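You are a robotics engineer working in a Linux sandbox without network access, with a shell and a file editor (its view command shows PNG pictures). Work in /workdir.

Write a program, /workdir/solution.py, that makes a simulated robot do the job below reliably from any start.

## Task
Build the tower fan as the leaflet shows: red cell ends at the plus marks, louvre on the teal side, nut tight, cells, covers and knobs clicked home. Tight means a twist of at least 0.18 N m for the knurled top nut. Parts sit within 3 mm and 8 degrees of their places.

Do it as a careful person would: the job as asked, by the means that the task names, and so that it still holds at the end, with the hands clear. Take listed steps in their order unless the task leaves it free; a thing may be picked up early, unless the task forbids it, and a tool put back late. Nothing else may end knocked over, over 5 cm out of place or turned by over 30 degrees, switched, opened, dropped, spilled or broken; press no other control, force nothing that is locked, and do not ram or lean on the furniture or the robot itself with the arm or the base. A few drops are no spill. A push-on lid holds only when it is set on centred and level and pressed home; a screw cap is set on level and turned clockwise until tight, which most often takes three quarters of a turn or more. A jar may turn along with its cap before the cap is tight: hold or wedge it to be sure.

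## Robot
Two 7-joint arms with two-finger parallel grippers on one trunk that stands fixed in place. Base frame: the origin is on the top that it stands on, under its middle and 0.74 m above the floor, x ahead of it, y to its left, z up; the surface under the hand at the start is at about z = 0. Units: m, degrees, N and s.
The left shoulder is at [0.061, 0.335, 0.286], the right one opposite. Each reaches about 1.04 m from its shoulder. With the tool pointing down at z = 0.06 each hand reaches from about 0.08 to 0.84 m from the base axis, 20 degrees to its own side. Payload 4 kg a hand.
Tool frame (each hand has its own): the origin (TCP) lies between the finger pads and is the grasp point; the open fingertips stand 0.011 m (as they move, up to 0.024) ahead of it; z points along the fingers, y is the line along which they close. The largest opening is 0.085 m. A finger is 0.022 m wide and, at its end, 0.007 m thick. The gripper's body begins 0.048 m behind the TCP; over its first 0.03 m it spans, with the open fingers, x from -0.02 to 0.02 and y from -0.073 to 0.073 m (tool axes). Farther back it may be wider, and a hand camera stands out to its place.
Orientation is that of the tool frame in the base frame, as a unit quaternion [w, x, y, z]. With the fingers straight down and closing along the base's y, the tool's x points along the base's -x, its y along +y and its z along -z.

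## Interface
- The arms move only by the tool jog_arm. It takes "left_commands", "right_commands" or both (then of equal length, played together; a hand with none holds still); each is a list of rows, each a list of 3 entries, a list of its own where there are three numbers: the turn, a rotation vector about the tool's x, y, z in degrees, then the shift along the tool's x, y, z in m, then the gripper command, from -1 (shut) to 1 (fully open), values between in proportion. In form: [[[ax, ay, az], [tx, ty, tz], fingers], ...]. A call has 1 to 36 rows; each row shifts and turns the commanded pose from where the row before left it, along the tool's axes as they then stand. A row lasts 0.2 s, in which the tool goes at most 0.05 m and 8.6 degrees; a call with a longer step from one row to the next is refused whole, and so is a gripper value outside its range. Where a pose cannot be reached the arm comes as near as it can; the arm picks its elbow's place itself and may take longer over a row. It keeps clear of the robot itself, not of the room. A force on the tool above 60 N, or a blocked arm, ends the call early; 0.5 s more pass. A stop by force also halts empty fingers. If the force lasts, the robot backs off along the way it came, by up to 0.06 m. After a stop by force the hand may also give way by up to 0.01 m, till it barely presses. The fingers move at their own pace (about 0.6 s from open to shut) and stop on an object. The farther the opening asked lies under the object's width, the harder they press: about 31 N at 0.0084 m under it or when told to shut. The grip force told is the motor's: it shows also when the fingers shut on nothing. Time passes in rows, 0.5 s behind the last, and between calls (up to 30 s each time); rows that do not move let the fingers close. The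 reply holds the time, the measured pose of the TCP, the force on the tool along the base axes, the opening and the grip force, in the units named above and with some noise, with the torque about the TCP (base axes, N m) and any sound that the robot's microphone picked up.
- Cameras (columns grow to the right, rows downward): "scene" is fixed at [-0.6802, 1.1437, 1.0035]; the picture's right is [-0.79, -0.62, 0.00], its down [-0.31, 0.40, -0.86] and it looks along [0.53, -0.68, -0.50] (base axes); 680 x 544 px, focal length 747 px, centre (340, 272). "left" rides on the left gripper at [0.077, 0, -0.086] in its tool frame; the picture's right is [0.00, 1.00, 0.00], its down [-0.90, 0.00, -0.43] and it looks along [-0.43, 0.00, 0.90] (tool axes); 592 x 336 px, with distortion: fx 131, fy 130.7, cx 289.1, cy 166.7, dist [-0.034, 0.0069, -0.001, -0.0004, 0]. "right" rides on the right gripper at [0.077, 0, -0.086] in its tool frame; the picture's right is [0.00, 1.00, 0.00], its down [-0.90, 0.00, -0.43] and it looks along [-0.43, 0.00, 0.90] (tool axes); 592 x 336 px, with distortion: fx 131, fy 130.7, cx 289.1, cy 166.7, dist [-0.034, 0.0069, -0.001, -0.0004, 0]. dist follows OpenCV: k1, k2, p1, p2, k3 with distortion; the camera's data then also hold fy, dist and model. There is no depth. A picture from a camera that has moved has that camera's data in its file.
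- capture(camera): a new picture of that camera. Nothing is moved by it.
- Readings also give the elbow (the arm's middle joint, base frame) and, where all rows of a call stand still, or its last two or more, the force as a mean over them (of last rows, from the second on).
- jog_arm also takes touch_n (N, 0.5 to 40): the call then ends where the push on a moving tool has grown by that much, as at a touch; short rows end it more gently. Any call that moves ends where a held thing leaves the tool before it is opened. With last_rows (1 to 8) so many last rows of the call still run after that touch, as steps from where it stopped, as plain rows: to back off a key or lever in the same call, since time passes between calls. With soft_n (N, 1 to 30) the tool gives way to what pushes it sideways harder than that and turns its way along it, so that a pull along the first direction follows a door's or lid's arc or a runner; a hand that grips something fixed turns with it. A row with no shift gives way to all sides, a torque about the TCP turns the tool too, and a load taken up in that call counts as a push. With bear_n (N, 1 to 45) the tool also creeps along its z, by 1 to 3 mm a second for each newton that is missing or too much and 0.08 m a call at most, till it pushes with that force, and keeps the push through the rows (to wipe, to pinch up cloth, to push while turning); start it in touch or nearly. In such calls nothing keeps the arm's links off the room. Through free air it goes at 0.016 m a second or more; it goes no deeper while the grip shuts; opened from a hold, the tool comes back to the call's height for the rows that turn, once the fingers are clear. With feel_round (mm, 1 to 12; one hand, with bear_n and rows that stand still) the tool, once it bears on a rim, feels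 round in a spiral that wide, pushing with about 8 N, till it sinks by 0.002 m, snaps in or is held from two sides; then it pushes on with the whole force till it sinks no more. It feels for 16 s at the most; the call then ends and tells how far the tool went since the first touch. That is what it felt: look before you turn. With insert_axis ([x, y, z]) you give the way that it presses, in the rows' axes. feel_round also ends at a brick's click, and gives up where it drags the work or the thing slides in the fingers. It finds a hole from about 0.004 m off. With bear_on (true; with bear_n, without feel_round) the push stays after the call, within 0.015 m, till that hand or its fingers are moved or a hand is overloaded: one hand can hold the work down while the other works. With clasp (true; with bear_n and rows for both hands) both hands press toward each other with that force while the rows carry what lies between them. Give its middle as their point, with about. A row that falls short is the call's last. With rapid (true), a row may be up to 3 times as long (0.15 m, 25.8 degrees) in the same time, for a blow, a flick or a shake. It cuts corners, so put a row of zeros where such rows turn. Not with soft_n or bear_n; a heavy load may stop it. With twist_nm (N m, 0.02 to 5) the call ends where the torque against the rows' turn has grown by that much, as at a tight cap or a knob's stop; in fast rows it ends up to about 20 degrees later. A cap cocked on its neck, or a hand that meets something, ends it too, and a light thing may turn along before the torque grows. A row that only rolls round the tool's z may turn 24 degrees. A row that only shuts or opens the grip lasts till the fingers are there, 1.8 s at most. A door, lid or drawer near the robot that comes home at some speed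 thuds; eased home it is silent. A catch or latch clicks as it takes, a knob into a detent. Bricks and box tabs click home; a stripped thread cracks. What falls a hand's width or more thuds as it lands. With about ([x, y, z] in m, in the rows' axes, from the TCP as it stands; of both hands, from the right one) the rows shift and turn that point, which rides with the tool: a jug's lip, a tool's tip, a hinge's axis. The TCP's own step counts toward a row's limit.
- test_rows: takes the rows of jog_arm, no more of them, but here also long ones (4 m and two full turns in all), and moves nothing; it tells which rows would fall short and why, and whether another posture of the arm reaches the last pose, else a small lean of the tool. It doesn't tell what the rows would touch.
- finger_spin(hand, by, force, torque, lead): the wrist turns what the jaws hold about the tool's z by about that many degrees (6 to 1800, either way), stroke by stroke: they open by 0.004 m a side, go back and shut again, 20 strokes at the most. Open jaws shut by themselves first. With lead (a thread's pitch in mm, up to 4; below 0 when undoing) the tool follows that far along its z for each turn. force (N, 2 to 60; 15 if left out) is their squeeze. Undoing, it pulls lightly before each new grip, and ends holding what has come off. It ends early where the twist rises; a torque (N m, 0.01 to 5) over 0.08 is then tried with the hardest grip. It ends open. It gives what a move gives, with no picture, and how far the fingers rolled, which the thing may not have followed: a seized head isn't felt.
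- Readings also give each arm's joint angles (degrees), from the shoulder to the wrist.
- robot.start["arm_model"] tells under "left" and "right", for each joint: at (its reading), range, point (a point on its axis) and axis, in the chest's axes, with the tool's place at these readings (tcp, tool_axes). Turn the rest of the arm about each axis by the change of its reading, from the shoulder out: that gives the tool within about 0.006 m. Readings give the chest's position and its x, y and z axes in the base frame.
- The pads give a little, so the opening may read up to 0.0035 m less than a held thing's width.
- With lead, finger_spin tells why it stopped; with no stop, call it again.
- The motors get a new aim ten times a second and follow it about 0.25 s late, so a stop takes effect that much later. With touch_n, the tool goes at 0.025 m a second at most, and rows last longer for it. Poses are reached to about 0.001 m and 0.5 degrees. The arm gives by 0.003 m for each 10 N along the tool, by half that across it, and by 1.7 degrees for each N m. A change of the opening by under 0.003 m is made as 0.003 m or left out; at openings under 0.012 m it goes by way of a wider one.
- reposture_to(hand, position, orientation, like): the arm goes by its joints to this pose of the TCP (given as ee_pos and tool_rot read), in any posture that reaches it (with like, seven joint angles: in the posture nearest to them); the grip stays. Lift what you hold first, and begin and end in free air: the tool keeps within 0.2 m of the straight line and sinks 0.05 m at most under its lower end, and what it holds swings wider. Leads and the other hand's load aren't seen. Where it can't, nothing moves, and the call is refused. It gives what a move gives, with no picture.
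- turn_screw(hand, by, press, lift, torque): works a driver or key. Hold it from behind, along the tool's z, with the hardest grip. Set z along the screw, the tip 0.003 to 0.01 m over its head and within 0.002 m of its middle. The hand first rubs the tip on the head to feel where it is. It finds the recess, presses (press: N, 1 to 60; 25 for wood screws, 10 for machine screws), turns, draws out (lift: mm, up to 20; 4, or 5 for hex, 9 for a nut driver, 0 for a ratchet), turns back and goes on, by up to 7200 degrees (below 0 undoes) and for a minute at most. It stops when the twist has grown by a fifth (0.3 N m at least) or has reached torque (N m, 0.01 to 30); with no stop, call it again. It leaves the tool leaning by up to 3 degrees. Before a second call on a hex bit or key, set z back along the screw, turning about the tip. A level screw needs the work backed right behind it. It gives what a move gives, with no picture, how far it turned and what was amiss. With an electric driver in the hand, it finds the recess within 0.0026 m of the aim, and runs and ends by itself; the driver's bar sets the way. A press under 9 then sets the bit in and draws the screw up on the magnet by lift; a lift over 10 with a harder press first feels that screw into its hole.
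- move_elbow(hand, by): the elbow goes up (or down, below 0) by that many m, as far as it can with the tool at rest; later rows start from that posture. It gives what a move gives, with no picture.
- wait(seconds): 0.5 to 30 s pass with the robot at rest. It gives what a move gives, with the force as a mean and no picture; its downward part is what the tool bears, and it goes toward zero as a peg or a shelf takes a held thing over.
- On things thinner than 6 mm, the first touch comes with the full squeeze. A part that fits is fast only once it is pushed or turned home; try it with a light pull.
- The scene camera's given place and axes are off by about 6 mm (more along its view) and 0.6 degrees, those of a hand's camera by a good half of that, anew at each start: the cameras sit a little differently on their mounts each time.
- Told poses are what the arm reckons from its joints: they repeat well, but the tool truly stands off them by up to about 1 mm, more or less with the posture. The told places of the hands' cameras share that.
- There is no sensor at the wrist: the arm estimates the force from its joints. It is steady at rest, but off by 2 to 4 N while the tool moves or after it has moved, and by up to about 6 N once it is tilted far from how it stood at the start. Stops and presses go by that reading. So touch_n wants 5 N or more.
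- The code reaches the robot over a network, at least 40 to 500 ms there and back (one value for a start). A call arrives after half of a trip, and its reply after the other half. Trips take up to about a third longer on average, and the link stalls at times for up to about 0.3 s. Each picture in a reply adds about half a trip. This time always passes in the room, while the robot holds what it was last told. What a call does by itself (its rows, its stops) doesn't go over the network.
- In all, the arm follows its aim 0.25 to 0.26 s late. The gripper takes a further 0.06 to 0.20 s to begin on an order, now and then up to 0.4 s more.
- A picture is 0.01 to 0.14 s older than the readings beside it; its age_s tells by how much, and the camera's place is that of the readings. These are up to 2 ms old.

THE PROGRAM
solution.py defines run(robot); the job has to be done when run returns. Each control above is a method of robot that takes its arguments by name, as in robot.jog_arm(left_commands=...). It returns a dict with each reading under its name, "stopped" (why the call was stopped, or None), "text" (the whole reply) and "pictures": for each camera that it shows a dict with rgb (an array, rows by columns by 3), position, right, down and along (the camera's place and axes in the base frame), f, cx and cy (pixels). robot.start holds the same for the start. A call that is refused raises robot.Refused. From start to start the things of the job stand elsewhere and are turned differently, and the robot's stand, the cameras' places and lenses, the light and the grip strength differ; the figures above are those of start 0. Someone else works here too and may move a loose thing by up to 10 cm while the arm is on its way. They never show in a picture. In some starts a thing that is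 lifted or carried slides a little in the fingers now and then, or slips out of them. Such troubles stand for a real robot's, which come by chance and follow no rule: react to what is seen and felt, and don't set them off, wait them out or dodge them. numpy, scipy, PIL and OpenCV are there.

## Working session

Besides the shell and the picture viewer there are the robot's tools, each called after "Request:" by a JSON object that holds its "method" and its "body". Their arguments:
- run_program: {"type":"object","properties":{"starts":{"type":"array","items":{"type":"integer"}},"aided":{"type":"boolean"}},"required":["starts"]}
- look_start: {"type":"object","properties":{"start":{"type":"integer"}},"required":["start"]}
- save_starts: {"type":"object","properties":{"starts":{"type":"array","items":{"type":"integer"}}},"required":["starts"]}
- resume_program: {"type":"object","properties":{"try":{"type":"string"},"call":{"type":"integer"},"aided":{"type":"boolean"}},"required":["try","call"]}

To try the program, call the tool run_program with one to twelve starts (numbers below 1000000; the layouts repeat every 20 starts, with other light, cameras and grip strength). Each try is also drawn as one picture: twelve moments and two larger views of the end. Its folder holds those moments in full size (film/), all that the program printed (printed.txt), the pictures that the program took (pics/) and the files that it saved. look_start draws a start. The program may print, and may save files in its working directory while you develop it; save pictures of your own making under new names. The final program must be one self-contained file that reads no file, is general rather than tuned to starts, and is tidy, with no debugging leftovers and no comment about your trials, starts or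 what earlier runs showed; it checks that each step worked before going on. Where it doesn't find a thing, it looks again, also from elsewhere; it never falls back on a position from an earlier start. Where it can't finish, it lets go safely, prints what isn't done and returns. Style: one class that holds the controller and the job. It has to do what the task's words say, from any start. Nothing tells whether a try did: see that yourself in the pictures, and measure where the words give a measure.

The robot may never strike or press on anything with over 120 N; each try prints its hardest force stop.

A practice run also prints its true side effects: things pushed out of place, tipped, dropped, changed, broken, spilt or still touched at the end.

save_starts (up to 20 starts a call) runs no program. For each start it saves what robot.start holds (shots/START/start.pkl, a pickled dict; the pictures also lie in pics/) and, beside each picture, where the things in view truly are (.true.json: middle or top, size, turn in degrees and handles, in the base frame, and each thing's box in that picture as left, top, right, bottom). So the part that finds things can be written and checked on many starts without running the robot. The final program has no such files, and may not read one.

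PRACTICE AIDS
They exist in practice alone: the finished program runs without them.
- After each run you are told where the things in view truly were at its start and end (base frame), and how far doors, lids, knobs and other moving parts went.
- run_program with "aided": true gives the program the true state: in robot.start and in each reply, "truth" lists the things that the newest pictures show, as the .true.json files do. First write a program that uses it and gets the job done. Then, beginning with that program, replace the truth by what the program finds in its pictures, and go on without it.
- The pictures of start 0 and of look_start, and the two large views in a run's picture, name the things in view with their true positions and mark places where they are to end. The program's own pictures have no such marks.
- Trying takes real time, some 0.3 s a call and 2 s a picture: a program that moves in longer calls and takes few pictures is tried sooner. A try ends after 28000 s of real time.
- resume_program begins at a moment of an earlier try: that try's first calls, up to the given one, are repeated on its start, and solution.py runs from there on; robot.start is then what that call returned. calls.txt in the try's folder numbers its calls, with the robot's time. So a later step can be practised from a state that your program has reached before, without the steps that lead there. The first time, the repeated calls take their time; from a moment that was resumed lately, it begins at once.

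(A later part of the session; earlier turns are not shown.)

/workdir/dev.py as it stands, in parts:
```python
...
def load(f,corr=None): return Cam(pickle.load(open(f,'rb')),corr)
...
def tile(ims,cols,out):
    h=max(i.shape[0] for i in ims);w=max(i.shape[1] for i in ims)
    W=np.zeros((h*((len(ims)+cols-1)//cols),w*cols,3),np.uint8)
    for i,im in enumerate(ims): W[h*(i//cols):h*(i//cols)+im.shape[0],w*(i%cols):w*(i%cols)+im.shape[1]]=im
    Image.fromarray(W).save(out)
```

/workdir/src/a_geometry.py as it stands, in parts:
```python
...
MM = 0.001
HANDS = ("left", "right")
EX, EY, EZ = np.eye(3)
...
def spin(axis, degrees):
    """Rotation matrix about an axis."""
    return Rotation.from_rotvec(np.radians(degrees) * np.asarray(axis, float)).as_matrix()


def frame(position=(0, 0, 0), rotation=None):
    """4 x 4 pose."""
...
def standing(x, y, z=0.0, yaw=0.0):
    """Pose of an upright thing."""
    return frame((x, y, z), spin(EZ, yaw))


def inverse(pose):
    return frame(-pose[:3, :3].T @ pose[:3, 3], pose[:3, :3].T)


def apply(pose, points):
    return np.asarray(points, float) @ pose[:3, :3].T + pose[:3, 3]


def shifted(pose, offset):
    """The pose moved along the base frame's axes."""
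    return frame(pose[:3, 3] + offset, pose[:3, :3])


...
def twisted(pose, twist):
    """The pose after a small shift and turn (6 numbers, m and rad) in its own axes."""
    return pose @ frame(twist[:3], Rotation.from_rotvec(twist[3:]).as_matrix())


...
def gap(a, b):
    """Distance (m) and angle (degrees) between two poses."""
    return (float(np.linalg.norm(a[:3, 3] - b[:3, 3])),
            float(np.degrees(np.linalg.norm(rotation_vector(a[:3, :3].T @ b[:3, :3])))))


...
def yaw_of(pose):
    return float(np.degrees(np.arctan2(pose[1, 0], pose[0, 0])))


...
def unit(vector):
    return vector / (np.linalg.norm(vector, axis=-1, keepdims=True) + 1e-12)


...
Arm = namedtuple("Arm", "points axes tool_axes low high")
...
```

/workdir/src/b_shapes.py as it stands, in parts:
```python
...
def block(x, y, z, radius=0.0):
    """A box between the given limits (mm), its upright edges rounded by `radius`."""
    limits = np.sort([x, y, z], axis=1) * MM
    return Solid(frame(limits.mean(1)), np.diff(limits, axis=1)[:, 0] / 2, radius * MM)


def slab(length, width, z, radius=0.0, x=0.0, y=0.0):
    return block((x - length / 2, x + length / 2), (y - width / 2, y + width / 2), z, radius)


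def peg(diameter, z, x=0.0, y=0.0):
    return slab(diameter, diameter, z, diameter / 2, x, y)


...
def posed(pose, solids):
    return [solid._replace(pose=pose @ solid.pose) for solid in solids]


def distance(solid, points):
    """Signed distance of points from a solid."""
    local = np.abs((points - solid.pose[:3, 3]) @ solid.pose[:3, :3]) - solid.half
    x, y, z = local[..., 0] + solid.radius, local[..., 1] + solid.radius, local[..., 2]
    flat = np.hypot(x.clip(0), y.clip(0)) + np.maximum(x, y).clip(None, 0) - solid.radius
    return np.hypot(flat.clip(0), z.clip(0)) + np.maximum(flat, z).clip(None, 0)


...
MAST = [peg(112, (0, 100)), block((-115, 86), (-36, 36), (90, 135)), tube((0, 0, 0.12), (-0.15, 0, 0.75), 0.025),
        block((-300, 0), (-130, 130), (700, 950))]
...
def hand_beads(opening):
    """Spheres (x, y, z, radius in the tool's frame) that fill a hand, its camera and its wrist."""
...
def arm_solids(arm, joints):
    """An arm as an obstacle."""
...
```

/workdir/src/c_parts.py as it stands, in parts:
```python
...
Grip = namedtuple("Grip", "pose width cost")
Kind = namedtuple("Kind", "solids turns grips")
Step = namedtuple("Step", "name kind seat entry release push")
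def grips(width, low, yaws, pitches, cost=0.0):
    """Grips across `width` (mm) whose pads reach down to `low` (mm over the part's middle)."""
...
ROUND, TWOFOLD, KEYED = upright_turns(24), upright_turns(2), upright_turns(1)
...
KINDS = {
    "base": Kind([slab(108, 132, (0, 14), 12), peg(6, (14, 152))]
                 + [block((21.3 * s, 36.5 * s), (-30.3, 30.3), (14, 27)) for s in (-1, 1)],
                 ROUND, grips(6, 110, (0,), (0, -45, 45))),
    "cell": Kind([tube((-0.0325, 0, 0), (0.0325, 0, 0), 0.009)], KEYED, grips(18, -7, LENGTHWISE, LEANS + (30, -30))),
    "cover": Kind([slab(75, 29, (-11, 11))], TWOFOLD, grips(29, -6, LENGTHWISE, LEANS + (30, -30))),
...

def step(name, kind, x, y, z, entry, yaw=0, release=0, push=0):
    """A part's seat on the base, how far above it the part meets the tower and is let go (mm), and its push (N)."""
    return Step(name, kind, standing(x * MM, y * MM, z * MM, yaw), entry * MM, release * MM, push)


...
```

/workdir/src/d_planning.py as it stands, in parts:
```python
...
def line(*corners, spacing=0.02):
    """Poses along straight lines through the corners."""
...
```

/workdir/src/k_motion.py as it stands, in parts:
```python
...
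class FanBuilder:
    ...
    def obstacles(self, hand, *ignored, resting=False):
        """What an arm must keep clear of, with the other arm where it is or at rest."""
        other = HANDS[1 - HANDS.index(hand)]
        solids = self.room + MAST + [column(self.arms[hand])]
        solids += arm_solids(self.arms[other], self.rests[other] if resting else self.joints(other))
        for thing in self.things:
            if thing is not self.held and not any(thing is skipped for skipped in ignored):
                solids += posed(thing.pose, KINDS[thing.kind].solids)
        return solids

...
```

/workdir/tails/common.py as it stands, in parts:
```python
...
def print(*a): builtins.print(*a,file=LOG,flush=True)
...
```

```bash
cd /workdir && cat > src/e_edges.py <<'E'


# ---------------------------------------------------------------- fitting shapes to pictures

View = namedtuple("View", "hand image told pose lens solids beads")
Edges = namedtuple("Edges", "points pull rim offsets strength peaks")
Fit = namedtuple("Fit", "pose support count")
CAMERA = frame((0.077, 0, -0.086), np.array([[0, -0.9027, -0.4302], [1, 0, 0], [0, -0.4302, 0.9027]]))
DRAWS = np.random.default_rng(1).normal(size=(1500, 6)).clip(-2.2, 2.2) * np.linspace(0, 1, 1500)[:, None] ** 0.2


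def project(view, points):
    """Where points show in a picture; those behind the camera land outside it."""
    local = (points - view.pose[:3, 3]) @ view.pose[:3, :3]
    x, y = ((local[..., k] / local[..., 2].clip(1e-3)).clip(-3, 3) for k in (0, 1))
    fx, fy, cx, cy, k1, k2, p1, p2, k3 = view.lens
    r = x * x + y * y
    scale = 1 + r * (k1 + r * (k2 + r * k3))
    pixels = np.stack([fx * (x * scale + 2 * p1 * x * y + p2 * (r + 2 * x * x)) + cx,
                       fy * (y * scale + p1 * (r + 2 * y * y) + 2 * p2 * x * y) + cy], -1)
    return np.where(local[..., 2:] > 0.01, pixels, -99.0)


def in_picture(view, pixels, border=3):
    return ((pixels > border) & (pixels < np.array(view.image.shape[1::-1]) - 1 - border)).all(-1)


def sample(image, pixels):
    flat = pixels.reshape(-1, 2).astype(np.float32)
    grid = np.resize(flat, (len(flat) // 1000 + 1, 1000, 2))
    values = cv2.remap(image, grid, None, cv2.INTER_LINEAR, borderMode=cv2.BORDER_REPLICATE)
    return values.reshape(-1, *image.shape[2:])[:len(flat)].reshape(pixels.shape[:-1] + image.shape[2:])


def hidden(points, eye, solids, beads=None):
    """Which points the solids and spheres hide from an eye."""
    result = np.zeros(len(points), bool)
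    if not len(points):
        return result
    rays = eye - points
    middle = points.mean(0)
    spread, sight = np.linalg.norm(points - middle, axis=1).max(), eye - middle
    for solid in solids:
        offset = solid.pose[:3, 3] - middle
        beside = offset - sight * np.clip(offset @ sight / (sight @ sight), 0, 1)
        if np.linalg.norm(beside) > spread + np.linalg.norm(solid.half):
            continue
        start, way = (points - solid.pose[:3, 3]) @ solid.pose[:3, :3], rays @ solid.pose[:3, :3] + 1e-12
        half = solid.half - 0.4 * MM
        if solid.radius < solid.half[0] - 1e-9:
            half = half - np.array([0.3, 0.3, 0]) * solid.radius
        ends = np.sort([(-half - start) / way, (half - start) / way], axis=0)
        enter, leave = ends[0].max(1).clip(0), ends[1].min(1).clip(None, 1)
        crossed = enter < leave
        if solid.radius >= solid.half[0] - 1e-9:
            nearest = (-(start * way)[:, :2].sum(1) / (way * way)[:, :2].sum(1)).clip(enter, leave)
            crossed &= np.linalg.norm((start + nearest[:, None] * way)[:, :2], axis=1) < half[0]
        result |= crossed
    if beads is not None:
        toward = unit(-rays)
        along = (toward @ (beads[:, :3] - eye).T).clip(0, np.linalg.norm(rays, axis=1)[:, None])
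        squared = ((beads[:, :3] - eye) ** 2).sum(1) - 2 * along * (toward @ (beads[:, :3] - eye).T) + along ** 2
        result |= (squared < beads[:, 3] ** 2).any(1)
    return result


def perimeter(solid, spacing):
    """Points round a solid's cross-section, and their outward normals."""
    corners = (solid.half[:2] - solid.radius) * np.array([[1, 1], [-1, 1], [-1, -1], [1, -1]])
    points, normals = [], []
    for k, corner in enumerate(corners):
        count = max(3, int(np.ceil(1.57 * solid.radius / spacing))) if solid.radius else 0
        angles = (k + (np.arange(count) + 0.5) / max(count, 1)) * np.pi / 2
        arc = np.column_stack([np.cos(angles), np.sin(angles)])
        side = corners[(k + 1) % 4] - corner
        count = int(np.ceil(np.linalg.norm(side) / spacing - 1e-6))
        normal = np.array([-np.sin(k * np.pi / 2), np.cos(k * np.pi / 2)])
        points += [corner + solid.radius * arc,
                   corner + solid.radius * normal + np.outer((np.arange(count) + 0.5) / max(count, 1), side)]
        normals += [arc, np.tile(normal, (count, 1))]
    return np.vstack(points), np.vstack(normals)


def outline(solid, eye, spacing):
    """Points on the edges of a solid that face an eye, their tangents, and which of them are on its silhouette."""
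    eye = apply(inverse(solid.pose), eye)
    ring, normals = perimeter(solid, spacing)
    facing = ((eye[:2] - ring) * normals).sum(1) > 0
    rows = []
    for sign in (1, -1):
        lid = sign * eye[2] > solid.half[2]
        height = np.full(len(ring), sign * solid.half[2])
        rows.append(np.column_stack([ring, height, -normals[:, 1], normals[:, 0], 0 * height, facing != lid])
                    [facing | lid])
    count = int(np.ceil(2 * solid.half[2] / spacing))
    heights = ((np.arange(count) + 0.5) / count * 2 - 1) * solid.half[2]
    turning = facing != np.roll(facing, -1)
    sharp = facing & ((normals * np.roll(normals, -1, 0)).sum(1) < 0.5)
    for k in np.flatnonzero(turning | sharp):
        between = normals[k] + normals[(k + 1) % len(ring)]
        centre = np.sign(between) * (solid.half[:2] - solid.radius)
        away = eye[:2] - centre
        share = min(solid.radius / np.linalg.norm(away), 1)
        across = np.array([-away[1], away[0]]) * np.sqrt(1 - share ** 2)
        x, y = centre + solid.radius * unit(share * away + across * np.sign(across @ between))
        rows.append(np.array([(x, y, z, 0, 0, 1, turning[k]) for z in heights]))
    rows = np.vstack(rows)
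    return apply(solid.pose, rows[:, :3]), rows[:, 3:6] @ solid.pose[:3, :3].T, rows[:, 6] > 0


def visible_outline(view, solids, others, spacing=2.0):
    """The edge points of solids that a view can show, about `spacing` pixels apart."""
    eye = view.pose[:3, 3]
    spacing *= np.linalg.norm(solids[0].pose[:3, 3] - eye) / view.lens[0]
    points, tangents, rim = map(np.concatenate, zip(*(outline(solid, eye, spacing) for solid in solids)))
    keep = in_picture(view, project(view, points))
    keep[keep] = ~hidden(points[keep], eye, solids + others + view.solids, view.beads)
    return points[keep], tangents[keep], rim[keep]


def measure(view, solids, others, reach):
    """The picture's contrast across each visible edge point of the solids, up to `reach` pixels from it."""
    points, tangents, rim = visible_outline(view, solids, others)
    pixels = project(view, points)
    slopes = np.stack([project(view, points + 1e-4 * axis) - pixels for axis in np.eye(3)], -1) / 1e-4
    along = unit((slopes @ tangents[..., None])[..., 0])
    across = along[:, ::-1] * (1, -1)
    offsets = np.arange(-np.ceil(reach) - 1, np.ceil(reach) + 1.1, 0.5)
    lines = pixels[:, None] + offsets[:, None] * across[:, None]
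    profile = sum(sample(view.image, lines + shift * along[:, None]) for shift in (-0.8, 0, 0.8)) / 3
    slope = gaussian_filter1d(profile, 1.0, axis=1, order=1, mode="nearest") * 2
    grey = slope.mean(2, keepdims=True)
    slope = np.sqrt(grey[..., 0] ** 2 + 2 * ((slope - grey) ** 2).mean(2))
    before, after = np.roll(slope, 1, 1), np.roll(slope, -1, 1)
    is_peak = (slope > before) & (slope >= after) & (np.abs(offsets) < offsets[-1] - 0.7)
    peaks = np.where(is_peak, offsets + 0.25 * (after - before) / (2 * slope - before - after + 1e-6), 99.0)
    return Edges(points, (across[:, None] @ slopes)[:, 0], rim, offsets, slope ** 2 / (slope ** 2 + 7.0 ** 2), peaks)


def leverage(edges, pivot):
    """By how many pixels each edge point moves across its edge for a twist in the pivot's axes."""
    turn = np.cross(edges.points - pivot[:3, 3], edges.pull)
    return np.hstack([edges.pull @ pivot[:3, :3], turn @ pivot[:3, :3]])


def nearest_peaks(edges, expected, window):
    """For each edge point the likeliest contrast peak near its expected offset, and how much that counts."""
    weights = edges.strength * np.exp(-0.5 * ((edges.peaks - expected[:, None]) / window) ** 2)
    best = (np.arange(len(weights)), weights.argmax(1))
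    return edges.peaks[best], weights[best] * np.where(edges.rim, 1.0, 0.5)


def merits(edges, offsets):
    """How well each set of offsets (sets x points) lies on contrast peaks."""
    closeness = np.exp(-0.5 * ((edges.peaks[:, None] - edges.offsets[:, None]) / 0.8) ** 2)
    table = (edges.strength[:, None] * closeness).max(2) * np.where(edges.rim, 1.0, 0.5)[:, None]
    index = np.rint(2 * (offsets - edges.offsets[0])).astype(int).clip(0, len(edges.offsets) - 1)
    return table[np.arange(len(table)), index].sum(1)


def settle(edge_sets, levers, start, sigma, prior):
    """The parameters, from `start` on, that bring the edge points onto peaks; `prior` and `sigma` hold them."""
    values = start
    for window in (1.3, 1.0, 0.7, 0.6):
        normal, right = np.eye(len(sigma)), prior / sigma
        for edges, lever in zip(edge_sets, levers):
            peaks, weights = nearest_peaks(edges, lever @ values, window)
            weighted = (lever * sigma).T * weights / 0.6 ** 2
            normal, right = normal + weighted @ (lever * sigma), right + weighted @ peaks
        values = np.linalg.solve(normal, right) * sigma
    return values


def fit_shape(views, solids, pose, spread, others=(), pivot=None, rounds=2):
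    """Fits solids at about `pose` to the pictures' edges.

    `spread` is how far it may be off along and about the pivot's axes (mm and degrees).
    """
    sigma = np.r_[np.multiply(spread[:3], MM), np.radians(spread[3:])] + 1e-7
    pivot = frame(pose[:3, 3]) if pivot is None else pivot
    in_pivot, total = inverse(pivot) @ pose, np.zeros(6)
    size = max(np.linalg.norm(apply(in_pivot, s.pose[:3, 3])) + np.linalg.norm(s.half) for s in solids)
    slack = 2 * max(sigma[:3].max(), size * sigma[3:].max())
    for attempt in range(rounds):
        reaches = [2 if attempt else min(2 + slack * v.lens[0] / gap(v.pose, pose)[0], 14) for v in views]
        edge_sets = [measure(view, posed(pose, solids), list(others), reach) for view, reach in zip(views, reaches)]
        levers = [leverage(edges, twisted(pivot, total)) for edges in edge_sets]
        twist = np.zeros(6)
        if not attempt:
            merit = sum(merits(edges, (DRAWS * sigma) @ lever.T) for edges, lever in zip(edge_sets, levers))
            twist = DRAWS[np.argmax(merit - 0.4 * ((DRAWS * (sigma > 1e-6)) ** 2).sum(1))] * sigma
        twist = settle(edge_sets, levers, twist, sigma, -total)
        total = total + twist
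        pose = twisted(pivot, total) @ in_pivot
    found = np.concatenate([nearest_peaks(e, lever @ twist, 0.7)[1][e.rim] for e, lever in zip(edge_sets, levers)])
    return Fit(pose, float(found.sum() / (len(found) + 3)), len(found))


def fit_mount(views, solids, pose, others=()):
    """A hand camera's offset on its mount and the pose of an upright thing, from several views of that thing."""
    sigma = np.r_[np.full(3, 4 * MM), np.radians([0.4] * 3), np.full(2, 10 * MM), np.radians(3)]
    total = np.zeros(9)
    for attempt in range(5):
        views = [view._replace(pose=twisted(view.told, total[:6])) for view in views]
        edge_sets = [measure(view, posed(pose, solids), list(others), 2 if attempt else 9) for view in views]
        levers = [np.hstack([-leverage(edges, view.pose), leverage(edges, frame(pose[:3, 3]))[:, [0, 1, 5]]])
                  for edges, view in zip(edge_sets, views)]
        change = np.zeros(9)
        if not attempt:
            draws = np.random.default_rng(2).normal(size=(6000, 9)) * sigma * np.r_[[0.7] * 6, [0.3] * 3]
            change = draws[np.argmax(sum(merits(e, draws @ lever.T) for e, lever in zip(edge_sets, levers)))]
        change = settle(edge_sets, levers, change, sigma, -total)
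        total += change
        pose = shifted(frame(pose[:3, 3], spin(EZ, np.degrees(change[8])) @ pose[:3, :3]), np.r_[change[6:8], 0])
    support = [nearest_peaks(e, lever @ change, 0.7)[1][e.rim].mean() for e, lever in zip(edge_sets, levers)]
    return total[:6], pose, min(support)


def make_view(hand, picture, mount, opening, solids):
    """A hand camera's picture with what of the robot may hide things in it."""
    axes = np.column_stack([picture[name] for name in ("right", "down", "along")])
    told = frame(picture["position"], Rotation.from_matrix(axes).as_matrix())
    lens = (picture["f"], picture["fy"], picture["cx"], picture["cy"], *picture["dist"])
    beads = hand_beads(opening)
    beads = beads[beads[:, 0] < 0.03]
    beads = np.column_stack([apply(told @ inverse(CAMERA), beads[:, :3]), beads[:, 3] + 1.5 * MM])
    image = cv2.GaussianBlur(picture["rgb"].astype(np.float32), (0, 0), 0.5)
    return View(hand, image, told, twisted(told, mount), lens, solids, beads)
E
cat > off.py <<'E'
import sys,time,pickle,glob,os
for f in sorted(glob.glob('/workdir/src/[a-j]_*.py')): exec(compile(open(f).read(),f,'exec'))
from PIL import Image
from dev import tile
NAMES={'tower base':'base','ring motor':'motor','top plate':'plate','impeller drum':'drum','grooved side':'side','slatted louvre':'louvre','intake mesh':'mesh','knurled top nut':'nut','tower cell':'cell','cell cover':'cover','fluted knob':'knob','slotted block':'rack'}
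def R(a,n=1,k=1000): return (np.asarray(a)*k).round(n).tolist()
def loadv(f,mounts=None):
    d=pickle.load(open(f,'rb')); h=d['hand']; rd=d['read']; S=list(MAST)
    for o in HANDS: S+=arm_solids(Arm(*d['arms'][o]),np.radians(rd[o+'_joint angles']))[:3 if o==h else None]
    m=mounts[h] if mounts else d['mount']
    return make_view(h,d,m,rd[h+'_gripper_width'],S),d
def truths(d):
    t=d['truth']; t=t['things'] if isinstance(t,dict) else t
    return [SimpleNamespace(kind=NAMES[u['name']],t=u,pose=standing(*u['centre'][:2],u['centre'][2]-(0.076 if 'base' in u['name'] else 0),u['yaw'])) for u in t if u['name'] in NAMES]
def draw(view,sets,centre=None,size=50,zoom=4,others=()):
    c=project(view,centre if centre is not None else sets[0][0].pose[:3,3]); x0,y0=int(c[0]-size),int(c[1]-size)
    M=np.array([[zoom,0,(-x0+.5)*zoom-.5],[0,zoom,(-y0+.5)*zoom-.5]],float)
    im=cv2.warpAffine(view.image,M,(2*size*zoom,)*2,flags=cv2.INTER_CUBIC).clip(0,255).astype(np.uint8)
    for S,col in zip(sets,[(255,0,255),(255,255,0),(0,255,255)]*9):
        p,_,rim=visible_outline(view,S,list(others))
        for q,r in zip(project(view,p)@M[:,:2].T+M[:,2],rim): cv2.circle(im,(int(q[0]*16),int(q[1]*16)),12 if r else 6,col,-1,cv2.LINE_AA,4)
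    return im
def cal(run,tags=('spin',)):
    V=[loadv(f,{h:np.zeros(6) for h in HANDS}) for f in sorted(glob.glob(run+'/cap*.pkl')) if any(t in f for t in tags)]
    out={}
    for h in HANDS:
        vs=[v for v,d in V if v.hand==h]; b=[t for v,d in V if v.hand==h for t in truths(d) if t.kind=='base'][-1]
        B=KINDS['base'].solids
        m,p,s=fit_mount(vs,B[:2],b.pose,posed(b.pose,B[2:])); out[h]=(m,p,s,b.pose)
    return out
E
cat > c1.py <<'E'
from off import *
for run in sorted(glob.glob('runs/009*')+glob.glob('runs/010*')):
    t0=time.time(); o=cal(run); o2=cal(run,('spin','survey'))
    for h in HANDS:
        m,p,s,b=o[h]; m2,p2,s2,_=o2[h]
        print(run[-7:],h[0],R(m[:3]),R(m[3:],2,57.3),'base',R(p[:2,3]-b[:2,3]),round(yaw_of(inverse(b)@p),2),round(s,2),'| diff',R((m2-m)[:3]),R((m2-m)[3:],2,57.3))
print(time.time()-t0)
E
export OMP_NUM_THREADS=1 OPENBLAS_NUM_THREADS=1; python c1.py
```

```text
_start0 l [0.3, 3.3, -4.6] [0.1, -0.2, -0.14] base [-0.6, 1.1] -0.47 0.75 | diff [0.2, -0.2, -0.1] [-0.06, -0.04, -0.04]
_start0 r [-0.4, -0.6, -8.0] [-0.18, 0.27, 0.16] base [-2.7, -0.2] -1.05 0.67 | diff [0.5, -1.9, 0.2] [-0.36, -0.04, -0.74]
_start1 l [-2.5, 2.0, 0.5] [0.25, 0.13, 0.14] base [-0.9, -0.8] 0.35 0.73 | diff [0.3, -1.1, -0.1] [-0.23, -0.11, 0.29]
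_start1 r [2.1, 2.7, -7.1] [-0.13, 0.35, 0.13] base [1.0, -0.8] -0.05 0.77 | diff [0.4, -2.3, -0.1] [-0.45, -0.08, -0.04]
start14 l [0.3, 3.3, 4.3] [0.05, 0.15, 0.05] base [0.1, -0.1] -0.39 0.77 | diff [-0.7, -0.4, 0.0] [-0.07, 0.21, -0.19]
start14 r [3.1, 0.8, -1.5] [0.1, 0.17, 0.02] base [-0.8, -0.1] -0.07 0.75 | diff [-0.2, -0.4, 0.1] [-0.08, 0.04, 0.02]
_start8 l [1.2, -0.0, -0.8] [0.27, -0.13, -0.09] base [1.3, 1.4] 0.05 0.67 | diff [0.2, -0.5, 0.0] [-0.09, -0.06, 0.1]
_start8 r [0.1, -0.0, -3.6] [0.39, 0.16, 0.08] base [-0.6, 0.8] -0.23 0.77 | diff [-0.6, 0.1, 0.2] [0.02, 0.16, -0.22]
start22 l [-0.5, -0.8, -0.7] [0.05, 0.4, 0.19] base [0.4, -0.4] -0.04 0.78 | diff [1.5, -0.7, 0.5] [-0.12, -0.37, 0.06]
start22 r [0.6, 1.1, -3.9] [-0.28, 0.19, 0.09] base [1.0, 0.9] -0.17 0.75 | diff [0.2, -0.7, 0.7] [-0.11, -0.05, 0.07]
start23 l [1.6, 3.2, 1.5] [-0.38, -0.1, -0.06] base [0.2, -1.4] 0.02 0.75 | diff [0.3, -0.1, 0.4] [-0.01, -0.05, -0.13]
start23 r [-1.5, 2.7, -9.8] [0.08, 0.23, 0.17] base [0.3, -2.1] 0.45 0.75 | diff [0.7, -2.0, 1.1] [-0.34, -0.23, 0.46]
start24 l [1.4, 4.4, -1.4] [-0.35, 0.03, -0.05] base [-1.3, 0.4] -0.27 0.8 | diff [1.0, 0.3, 0.2] [0.09, -0.27, 0.1]
start24 r [-0.3, 2.4, 6.1] [-0.06, -0.05, 0.0] base [-1.0, -1.1] -0.74 0.77 | diff [0.0, 0.2, 0.7] [0.06, 0.04, -0.24]
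start25 l [3.3, 1.9, 2.1] [-0.18, 0.08, 0.02] base [0.3, -0.1] 0.04 0.8 | diff [0.8, 0.1, 0.4] [0.05, -0.22, 0.07]
start25 r [0.7, 2.7, -1.9] [-0.03, 0.41, 0.19] base [0.4, 0.4] -0.28 0.76 | diff [0.2, -0.5, 0.3] [-0.08, -0.04, 0.03]
start26 l [-0.3, 0.9, -9.7] [0.38, 0.1, 0.05] base [-0.2, -1.1] -0.31 0.78 | diff [0.9, -0.9, 0.1] [-0.18, -0.23, 0.21]
start26 r [0.2, 4.8, -1.5] [-0.28, 0.28, 0.06] base [1.2, -0.9] -0.81 0.74 | diff [-0.0, -0.9, -0.1] [-0.19, 0.04, -0.25]
start27 l [0.3, -0.8, -6.3] [-0.01, 0.3, 0.15] base [-0.2, 0.8] -0.43 0.74 | diff [0.2, 0.5, 0.1] [0.1, -0.03, -0.12]
start27 r [-2.6, 4.5, 1.6] [0.24, -0.08, 0.04] base [-0.5, 1.4] -0.26 0.79 | diff [0.0, 0.3, 0.1] [0.06, -0.0, 0.05]
start29 l [1.5, 2.3, 4.4] [0.04, 0.01, -0.04] base [1.3, -0.0] -0.37 0.77 | diff [0.4, -0.8, 0.3] [-0.15, -0.06, -0.2]
start29 r [-0.2, 4.4, -1.4] [0.25, 0.2, 0.07] base [1.1, 1.0] -0.33 0.82 | diff [-0.2, 0.1, 0.4] [0.04, 0.06, -0.14]
start30 l [0.4, 1.8, 3.0] [-0.05, -0.1, -0.08] base [-0.9, 0.7] 0.13 0.75 | diff [-0.0, -0.2, 0.4] [-0.04, 0.03, -0.28]
start30 r [1.0, -0.7, 1.3] [-0.12, 0.07, 0.01] base [-0.2, 0.4] 0.07 0.67 | diff [-0.4, 0.2, -0.2] [0.03, 0.14, -0.24]
start32 l [-0.4, 0.3, 1.6] [0.36, -0.1, -0.07] base [1.5, -1.2] -0.09 0.75 | diff [0.5, -0.2, 0.0] [-0.04, -0.12, 0.1]
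start32 r [0.3, 0.0, -3.0] [-0.49, 0.14, 0.06] base [1.7, -0.1] -0.14 0.76 | diff [0.5, -0.6, -0.2] [-0.13, -0.13, 0.14]
start33 l [0.1, 2.5, 2.8] [-0.09, -0.0, -0.05] base [-0.8, -1.8] 0.0 0.8 | diff [0.8, 0.0, 0.4] [0.02, -0.22, 0.11]
start33 r [-1.1, 0.5, 4.3] [-0.14, 0.11, 0.1] base [0.5, -0.7] -0.05 0.79 | diff [0.3, 0.5, 0.8] [0.15, -0.07, -0.04]
start36 l [3.8, 1.9, -8.4] [0.1, 0.03, -0.03] base [-1.3, -0.2] -0.07 0.78 | diff [0.6, -0.5, 0.7] [-0.07, -0.14, -0.04]
start36 r [-1.4, 1.6, -0.9] [-0.14, 0.21, 0.12] base [-0.2, -1.0] -0.04 0.78 | diff [-0.3, -0.5, 0.5] [-0.07, 0.06, 0.02]
start37 l [-1.4, -0.1, -3.9] [0.1, 0.29, 0.13] base [-0.7, -0.6] -0.29 0.82 | diff [0.7, -0.3, 0.1] [-0.06, -0.15, -0.02]
start37 r [5.1, -0.1, 2.5] [0.26, 0.0, -0.02] base [0.7, -0.3] -0.07 0.78 | diff [-0.1, -0.2, -0.3] [-0.06, -0.0, 0.16]
0.5738296508789062/workdir/src/e_edges.py:215: RuntimeWarning: Mean of empty slice.
  support = [nearest_peaks(e, lever @ change, 0.7)[1][e.rim].mean() for e, lever in zip(edge_sets, levers)]
numpy/_core/_methods.py:144: RuntimeWarning: invalid value encountered in scalar divide
  ret = ret.dtype.type(ret / rcount)
```

```bash
cd /workdir && cat > c2.py <<'E'
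from off import *
B=KINDS['base'].solids; ims=[]
for run in ('runs/010_start25','runs/010_start36'):
    o=cal(run,('spin','survey')); M={h:o[h][0] for h in HANDS}
    for f in sorted(glob.glob(run+'/cap*spin*'))[3::4]:
        v,d=loadv(f,M); p=o[v.hand][1]; ims.append(draw(v,[posed(p,B[:2]),posed(p,B[2:])],p[:3,3]+0.05*EZ,55,5))
tile(ims,2,'v/a.png')
E
python c2.py 2>/dev/null
```

```text
(no output)
```

View /workdir/v/a.png

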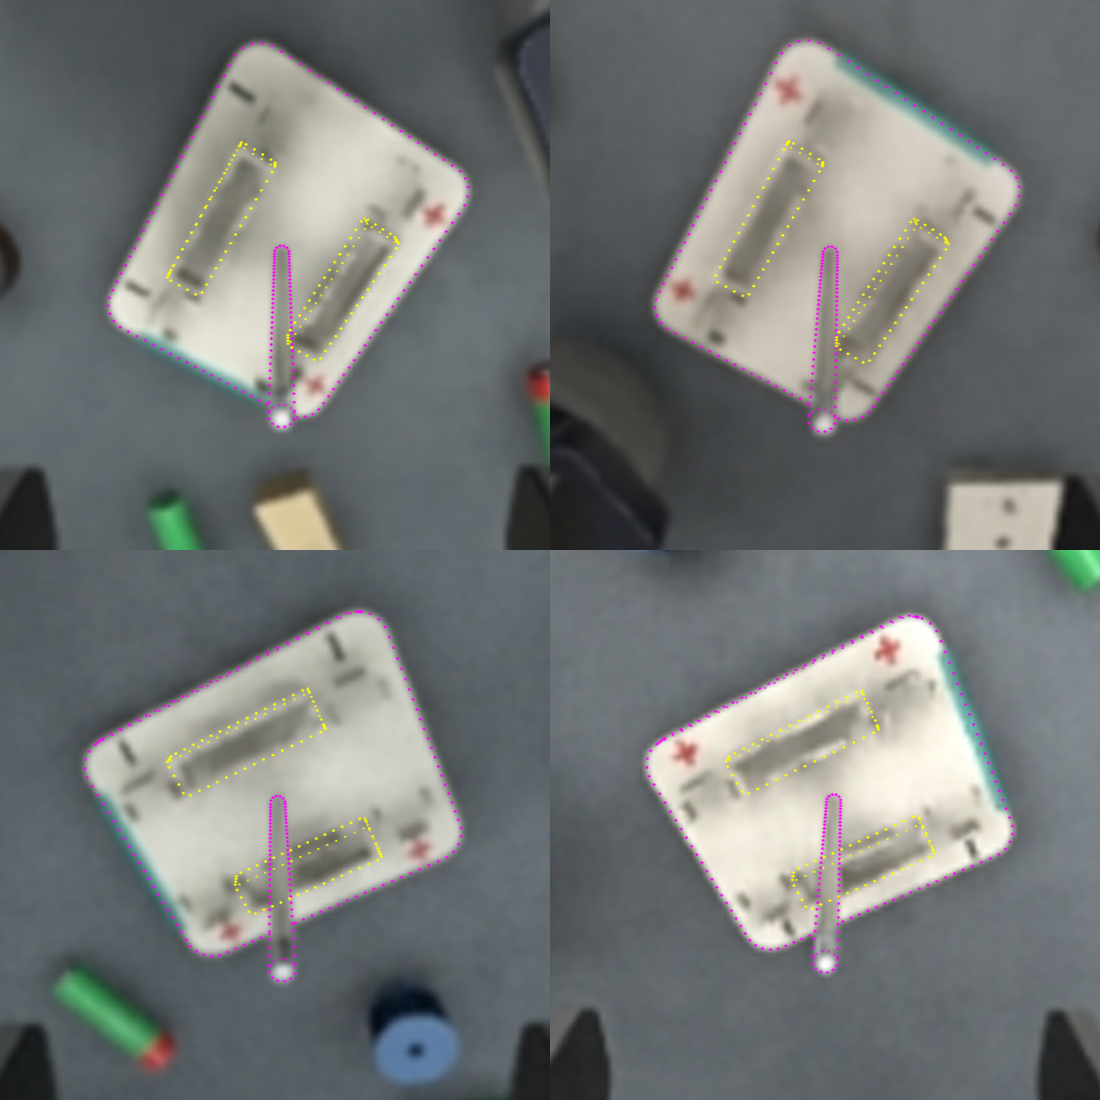

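```bash
cd /workdir && cat > c3.py <<'E'
from off import *
B=[slab(108,132,(0,14),12),peg(6,(14,152))]; H=KINDS['base'].solids[2:]+[block((-38,38),(-69,-59),(-1,16))]
def shape_lever(e,solids):
    cols=[]
    D=np.array([np.abs(distance(s,e.points)) for s in solids]).argmin(0)
    for i,s in enumerate(solids):
        loc=apply(inverse(s.pose),e.points); pl=e.pull@s.pose[:3,:3]; on=D==i
        if s.radius>=s.half[0]-1e-9:
            cols.append(on*(unit(loc[:,:2])*pl[:,:2]).sum(1))
        else:
            for k in (0,1): cols.append(on*(np.abs(loc[:,k])>s.half[k]-s.radius-1e-5)*np.sign(loc[:,k])*pl[:,k])
        for sg in (1,-1): cols.append(on*(sg*loc[:,2]>s.half[2]-1e-5)*pl[:,2])
    return np.array(cols).T
if __name__=='__main__':
  A=0;b=0;ms=[];per=[]
  for run in sorted(glob.glob('runs/009*')+glob.glob('runs/010*')):
    V=[loadv(f,{h:np.zeros(6) for h in HANDS}) for f in sorted(glob.glob(run+'/cap*.pkl'))]
    for h in HANDS:
        vs=[v for v,d in V if v.hand==h]; T={t.kind:t for v,d in V for t in truths(d)}; p=T['base'].pose
        oth=posed(p,H)+[s for k in ('side','louvre','mesh') for s in posed(T[k].pose,KINDS[k].solids)]
        m,p,s=fit_mount(vs,B,p,oth); ms.append(m)
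        rows=[];rhs=[]
        for i,v in enumerate(vs):
            v=v._replace(pose=twisted(v.told,m)); e=measure(v,posed(p,B),oth,2); pk,w=nearest_peaks(e,np.zeros(len(e.points)),0.7); w=np.sqrt(w)/0.5
            slack=np.zeros((len(pk),6*len(vs))); slack[:,6*i:6*i+6]=leverage(e,v.pose)*np.r_[[.4e-3]*3,[.0007]*3]
            rows.append(w[:,None]*np.hstack([shape_lever(e,posed(p,B))*1e-3,-leverage(e,v.pose)*np.r_[[4e-3]*3,[.007]*3],leverage(e,p)[:,[0,1,5]]*.1,slack])); rhs.append(w*pk)
        J=np.vstack(rows); r=np.concatenate(rhs); N=J.T@J; g=J.T@r; n=7; N[n:,n:]+=np.eye(len(N)-n)
        X=np.linalg.solve(N[n:,n:],np.column_stack([N[n:,:n],g[n:]])); Ai=N[:n,:n]-N[:n,n:]@X[:,:n]; bi=g[:n]-N[:n,n:]@X[:,n]; A=A+Ai; b=b+bi
  print('hx hy top bottom rodr rodtop rodbot',np.linalg.solve(A+np.eye(7),b).round(2),np.sqrt(np.diag(np.linalg.inv(A+np.eye(7)))).round(2)); print(R(np.mean(ms,0)[:3]),R(np.mean(ms,0)[3:],2,57.3),R(np.std(ms,0)[:3]),R(np.std(ms,0)[3:],2,57.3))
E
python c3.py 2>/dev/null
```

```text
hx hy top bottom rodr rodtop rodbot [-0.07 -0.11 -0.56  2.41 -0.08 -0.81  0.51] [0.02 0.03 0.28 0.31 0.01 0.27 0.3 ]
[0.7, 1.2, -1.1] [-0.06, 0.05, 0.01] [1.7, 1.8, 4.2] [0.27, 0.19, 0.23]
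```

```bash
cd /workdir && python - <<'E'
s=open('src/c_parts.py').read()
a=s.index('    "base": Kind('); b=s.index('    "cell": Kind(')
s=s[:a]+'''    "base": Kind([slab(108, 132, (2, 13.7), 12), peg(5.9, (13.7, 151.4))], ROUND, grips(6, 122, (0,), (0, -45, 45)),
                 [block((21.3 * s, 36.5 * s), (-30.3, 30.3), (13, 27)) for s in (-1, 1)]
                 + [block((-38, 38), (-68, -60), (0, 15))]),
'''+s[b:]
s=s.replace('Kind = namedtuple("Kind", "solids turns grips")','Kind = namedtuple("Kind", "solids turns grips extras", defaults=[[]])')
open('src/c_parts.py','w').write(s)
s=open('src/k_motion.py').read()
s=s.replace("solids += posed(thing.pose, KINDS[thing.kind].solids)","solids += bulk(thing)")
open('src/k_motion.py','w').write(s)
s=open('src/c_parts.py').read()
s=s.replace('''def step(''','''def bulk(thing):
    """All that a thing takes up where it is."""
    return posed(thing.pose, KINDS[thing.kind].solids + KINDS[thing.kind].extras)


def step(''')
open('src/c_parts.py','w').write(s)
s=open('src/e_edges.py').read()
s=s.replace('''def in_picture(''','''def back_project(view, pixels, height=0.0):
    """The points at a height that pixels show; far away for those that look upward."""
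    fx, fy, cx, cy, *distortion = view.lens
    flat = cv2.undistortPoints(pixels.reshape(-1, 1, 2).astype(float),
                               np.array([[fx, 0, cx], [0, fy, cy], [0, 0, 1]]), np.array(distortion))[:, 0]
    rays = np.column_stack([flat, np.ones(len(flat))]) @ view.pose[:3, :3].T
    return view.pose[:3, 3] + rays * (height - view.pose[2, 3]) / rays[:, 2:].clip(None, -1e-3)


def in_picture(''')
s=s.replace("np.r_[np.full(3, 4 * MM), np.radians([0.4] * 3)","np.r_[3 * MM, 3 * MM, 6 * MM, np.radians([0.35] * 3)")
s=s.replace("[e.rim].mean() for e, lever in zip(edge_sets, levers)]","[e.rim].sum() / (e.rim.sum() + 1)\n               for e, lever in zip(edge_sets, levers)]")
open('src/e_edges.py','w').write(s)
s=open('off.py').read()
s=s.replace("fit_mount(vs,B[:2],b.pose,posed(b.pose,B[2:]))","fit_mount(vs,B,b.pose,posed(b.pose,KINDS['base'].extras))")
s+='''
def mounts(run):
    f=run+'/mounts.pk'
    if not os.path.exists(f): o=cal(run,('spin','survey') if '010' in run or '009' in run else ('survey','take_base')); pickle.dump({h:o[h][0] for h in HANDS},open(f,'wb'))
    return pickle.load(open(f,'rb'))
def alltruth(V):
    out=[]
    for v,d in V:
        for t in truths(d):
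            if not any(u.kind==t.kind and gap(u.pose,t.pose)[0]<0.004 for u in out): out.append(t)
    return out
'''
open('off.py','w').write(s)
E
cat > c4.py <<'E'
from off import *
def table_colour(view):
    px=np.mgrid[4:592:6,4:200:6].reshape(2,-1).T; P=back_project(view,px)
    ok=(P[:,0]>-0.08)&(P[:,0]<0.42)&(np.abs(P[:,1]+0.03)<0.52); ok[ok]=~hidden(P[ok],view.pose[:3,3],view.solids,view.beads)
    return np.median(sample(view.image,px[ok]),0)
D={}; tc=[]
for run in sorted(glob.glob('runs/009*')+glob.glob('runs/010*')):
    M=mounts(run); V=[loadv(f,M) for f in sorted(glob.glob(run+'/cap*.pkl'))]; T=[t for t in alltruth(V) if t.kind!='rack']
    for v,d in V:
        c=table_colour(v); tc.append(c); eye=v.pose[:3,3]
        for t in T:
            if np.linalg.norm((t.pose[:3,3]-eye)[:2])>0.3: continue
            S=posed(t.pose,KINDS[t.kind].solids)[:1]; s=S[0]
            P=apply(s.pose,np.random.uniform(-1,1,(30,3))*np.maximum(s.half*0.7-0.002,0))
            if t.kind in('louvre','mesh'): P=apply(s.pose,np.random.uniform(-1,1,(30,3))*s.half*0.5)
            px=project(v,P); ok=in_picture(v,px)&~hidden(P,eye,v.solids+[x for u in T if u is not t for x in bulk(u)],v.beads)
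            k=t.kind; col=sample(v.image,px)[ok]/c
            D.setdefault(k,[]).append(col)
        px=np.random.uniform((4,4),(588,190),(60,2)); P=back_project(v,px); ok=(P[:,0]>-0.08)&(P[:,0]<0.42)&(np.abs(P[:,1]+0.03)<0.52)
        ok&=~hidden(P,eye,v.solids+[x._replace(half=x.half+0.01,radius=0) for u in T for x in bulk(u)],v.beads)
        D.setdefault('table',[]).append(sample(v.image,px)[ok]/c)
tc=np.array(tc); print('table',np.percentile(tc,[0,5,50,95,100],axis=0).round(), np.percentile(np.log(tc[:,[0,2]]/tc[:,1:2]),[0,5,50,95,100],axis=0).round(2).T)
ims=[]
for k,c in D.items():
    c=np.vstack(c); L=np.log(c+0.03); a=L[:,0]-L[:,1]; b=L[:,2]-L[:,1]; l=L.mean(1)
    im=np.full((300,400,3),255,np.uint8)
    for g in np.arange(-1.5,1.6,.5): cv2.line(im,(int(100+g*66),0),(int(100+g*66),300),(220,220,220)); cv2.line(im,(0,int(150-g*100)),(400,int(150-g*100)),(220,220,220)); cv2.line(im,(int(300+g*66),0),(int(300+g*66),300),(220,220,220))
    for x,y,z,cc in list(zip(a,b,l,c))[:6000]:
        col=tuple(int(min(u*95,225)) for u in cc); cv2.circle(im,(int(100+x*66),int(150-y*100)),1,col,-1); cv2.circle(im,(int(300+z*66),int(150-y*100)),1,col,-1)
    cv2.putText(im,k,(5,15),0,.5,(0,0,0)); cv2.line(im,(399,0),(399,300),(0,0,0),2); ims.append(im)
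    print(k.ljust(7),'a',np.percentile(a,[3,25,50,75,97]).round(2),'b',np.percentile(b,[3,25,50,75,97]).round(2),'l',np.percentile(l,[3,25,50,75,97]).round(2))
tile(ims,4,'v/a.png')
E
python c4.py 2>&1 | tail -22
```

```text
table [[ 65.  75.  83.]
 [ 83.  91.  92.]
 [102. 110. 115.]
 [121. 133. 143.]
 [137. 153. 167.]] [[-0.19 -0.17 -0.08 -0.03  0.  ]
 [-0.03 -0.02  0.03  0.12  0.14]]
cover   a [0.11 0.15 0.16 0.17 0.18] b [-0.29 -0.27 -0.25 -0.24 -0.21] l [0.35 0.55 0.6  0.63 0.7 ]
table   a [-0.02 -0.    0.    0.01  0.03] b [-0.02 -0.    0.    0.01  0.02] l [-0.26 -0.03  0.03  0.09  0.17]
motor   a [0.01 0.04 0.05 0.06 0.12] b [-0.08 -0.03 -0.02 -0.02  0.01] l [-1.26 -0.6  -0.46 -0.31 -0.13]
cell    a [-0.88 -0.76 -0.65 -0.54  0.53] b [-0.62 -0.57 -0.51 -0.46 -0.28] l [-0.31 -0.05  0.07  0.18  0.33]
base    a [0.07 0.08 0.09 0.09 0.1 ] b [-0.13 -0.12 -0.11 -0.1  -0.09] l [0.11 0.36 0.51 0.63 0.75]
drum    a [-0.55 -0.26 -0.21 -0.18 -0.13] b [0.18 0.21 0.23 0.26 0.43] l [-1.4  -0.04  0.21  0.27  0.35]
knob    a [-1.08 -0.73 -0.6  -0.49 -0.36] b [-0.09 -0.07 -0.06 -0.05 -0.04] l [-0.82 -0.11  0.1   0.23  0.38]
plate   a [0.06 0.08 0.08 0.09 0.12] b [-0.13 -0.11 -0.1  -0.09 -0.02] l [0.48 0.68 0.73 0.77 0.83]
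side    a [0.07 0.08 0.08 0.09 0.11] b [-0.17 -0.14 -0.13 -0.11 -0.09] l [-0.16  0.1   0.3   0.39  0.64]
louvre  a [-1.06 -0.87 -0.72 -0.53 -0.29] b [-0.09 -0.08 -0.07 -0.06 -0.04] l [-0.79 -0.57 -0.39 -0.19  0.11]
mesh    a [-0.01  0.04  0.05  0.06  0.08] b [-0.08 -0.06 -0.04 -0.03 -0.01] l [-0.19  0.09  0.21  0.32  0.51]
nut     a [-0.01  0.04  0.06  0.07  0.11] b [-0.08 -0.04 -0.03 -0.02  0.02] l [-0.49  0.24  0.53  0.72  0.86]
```

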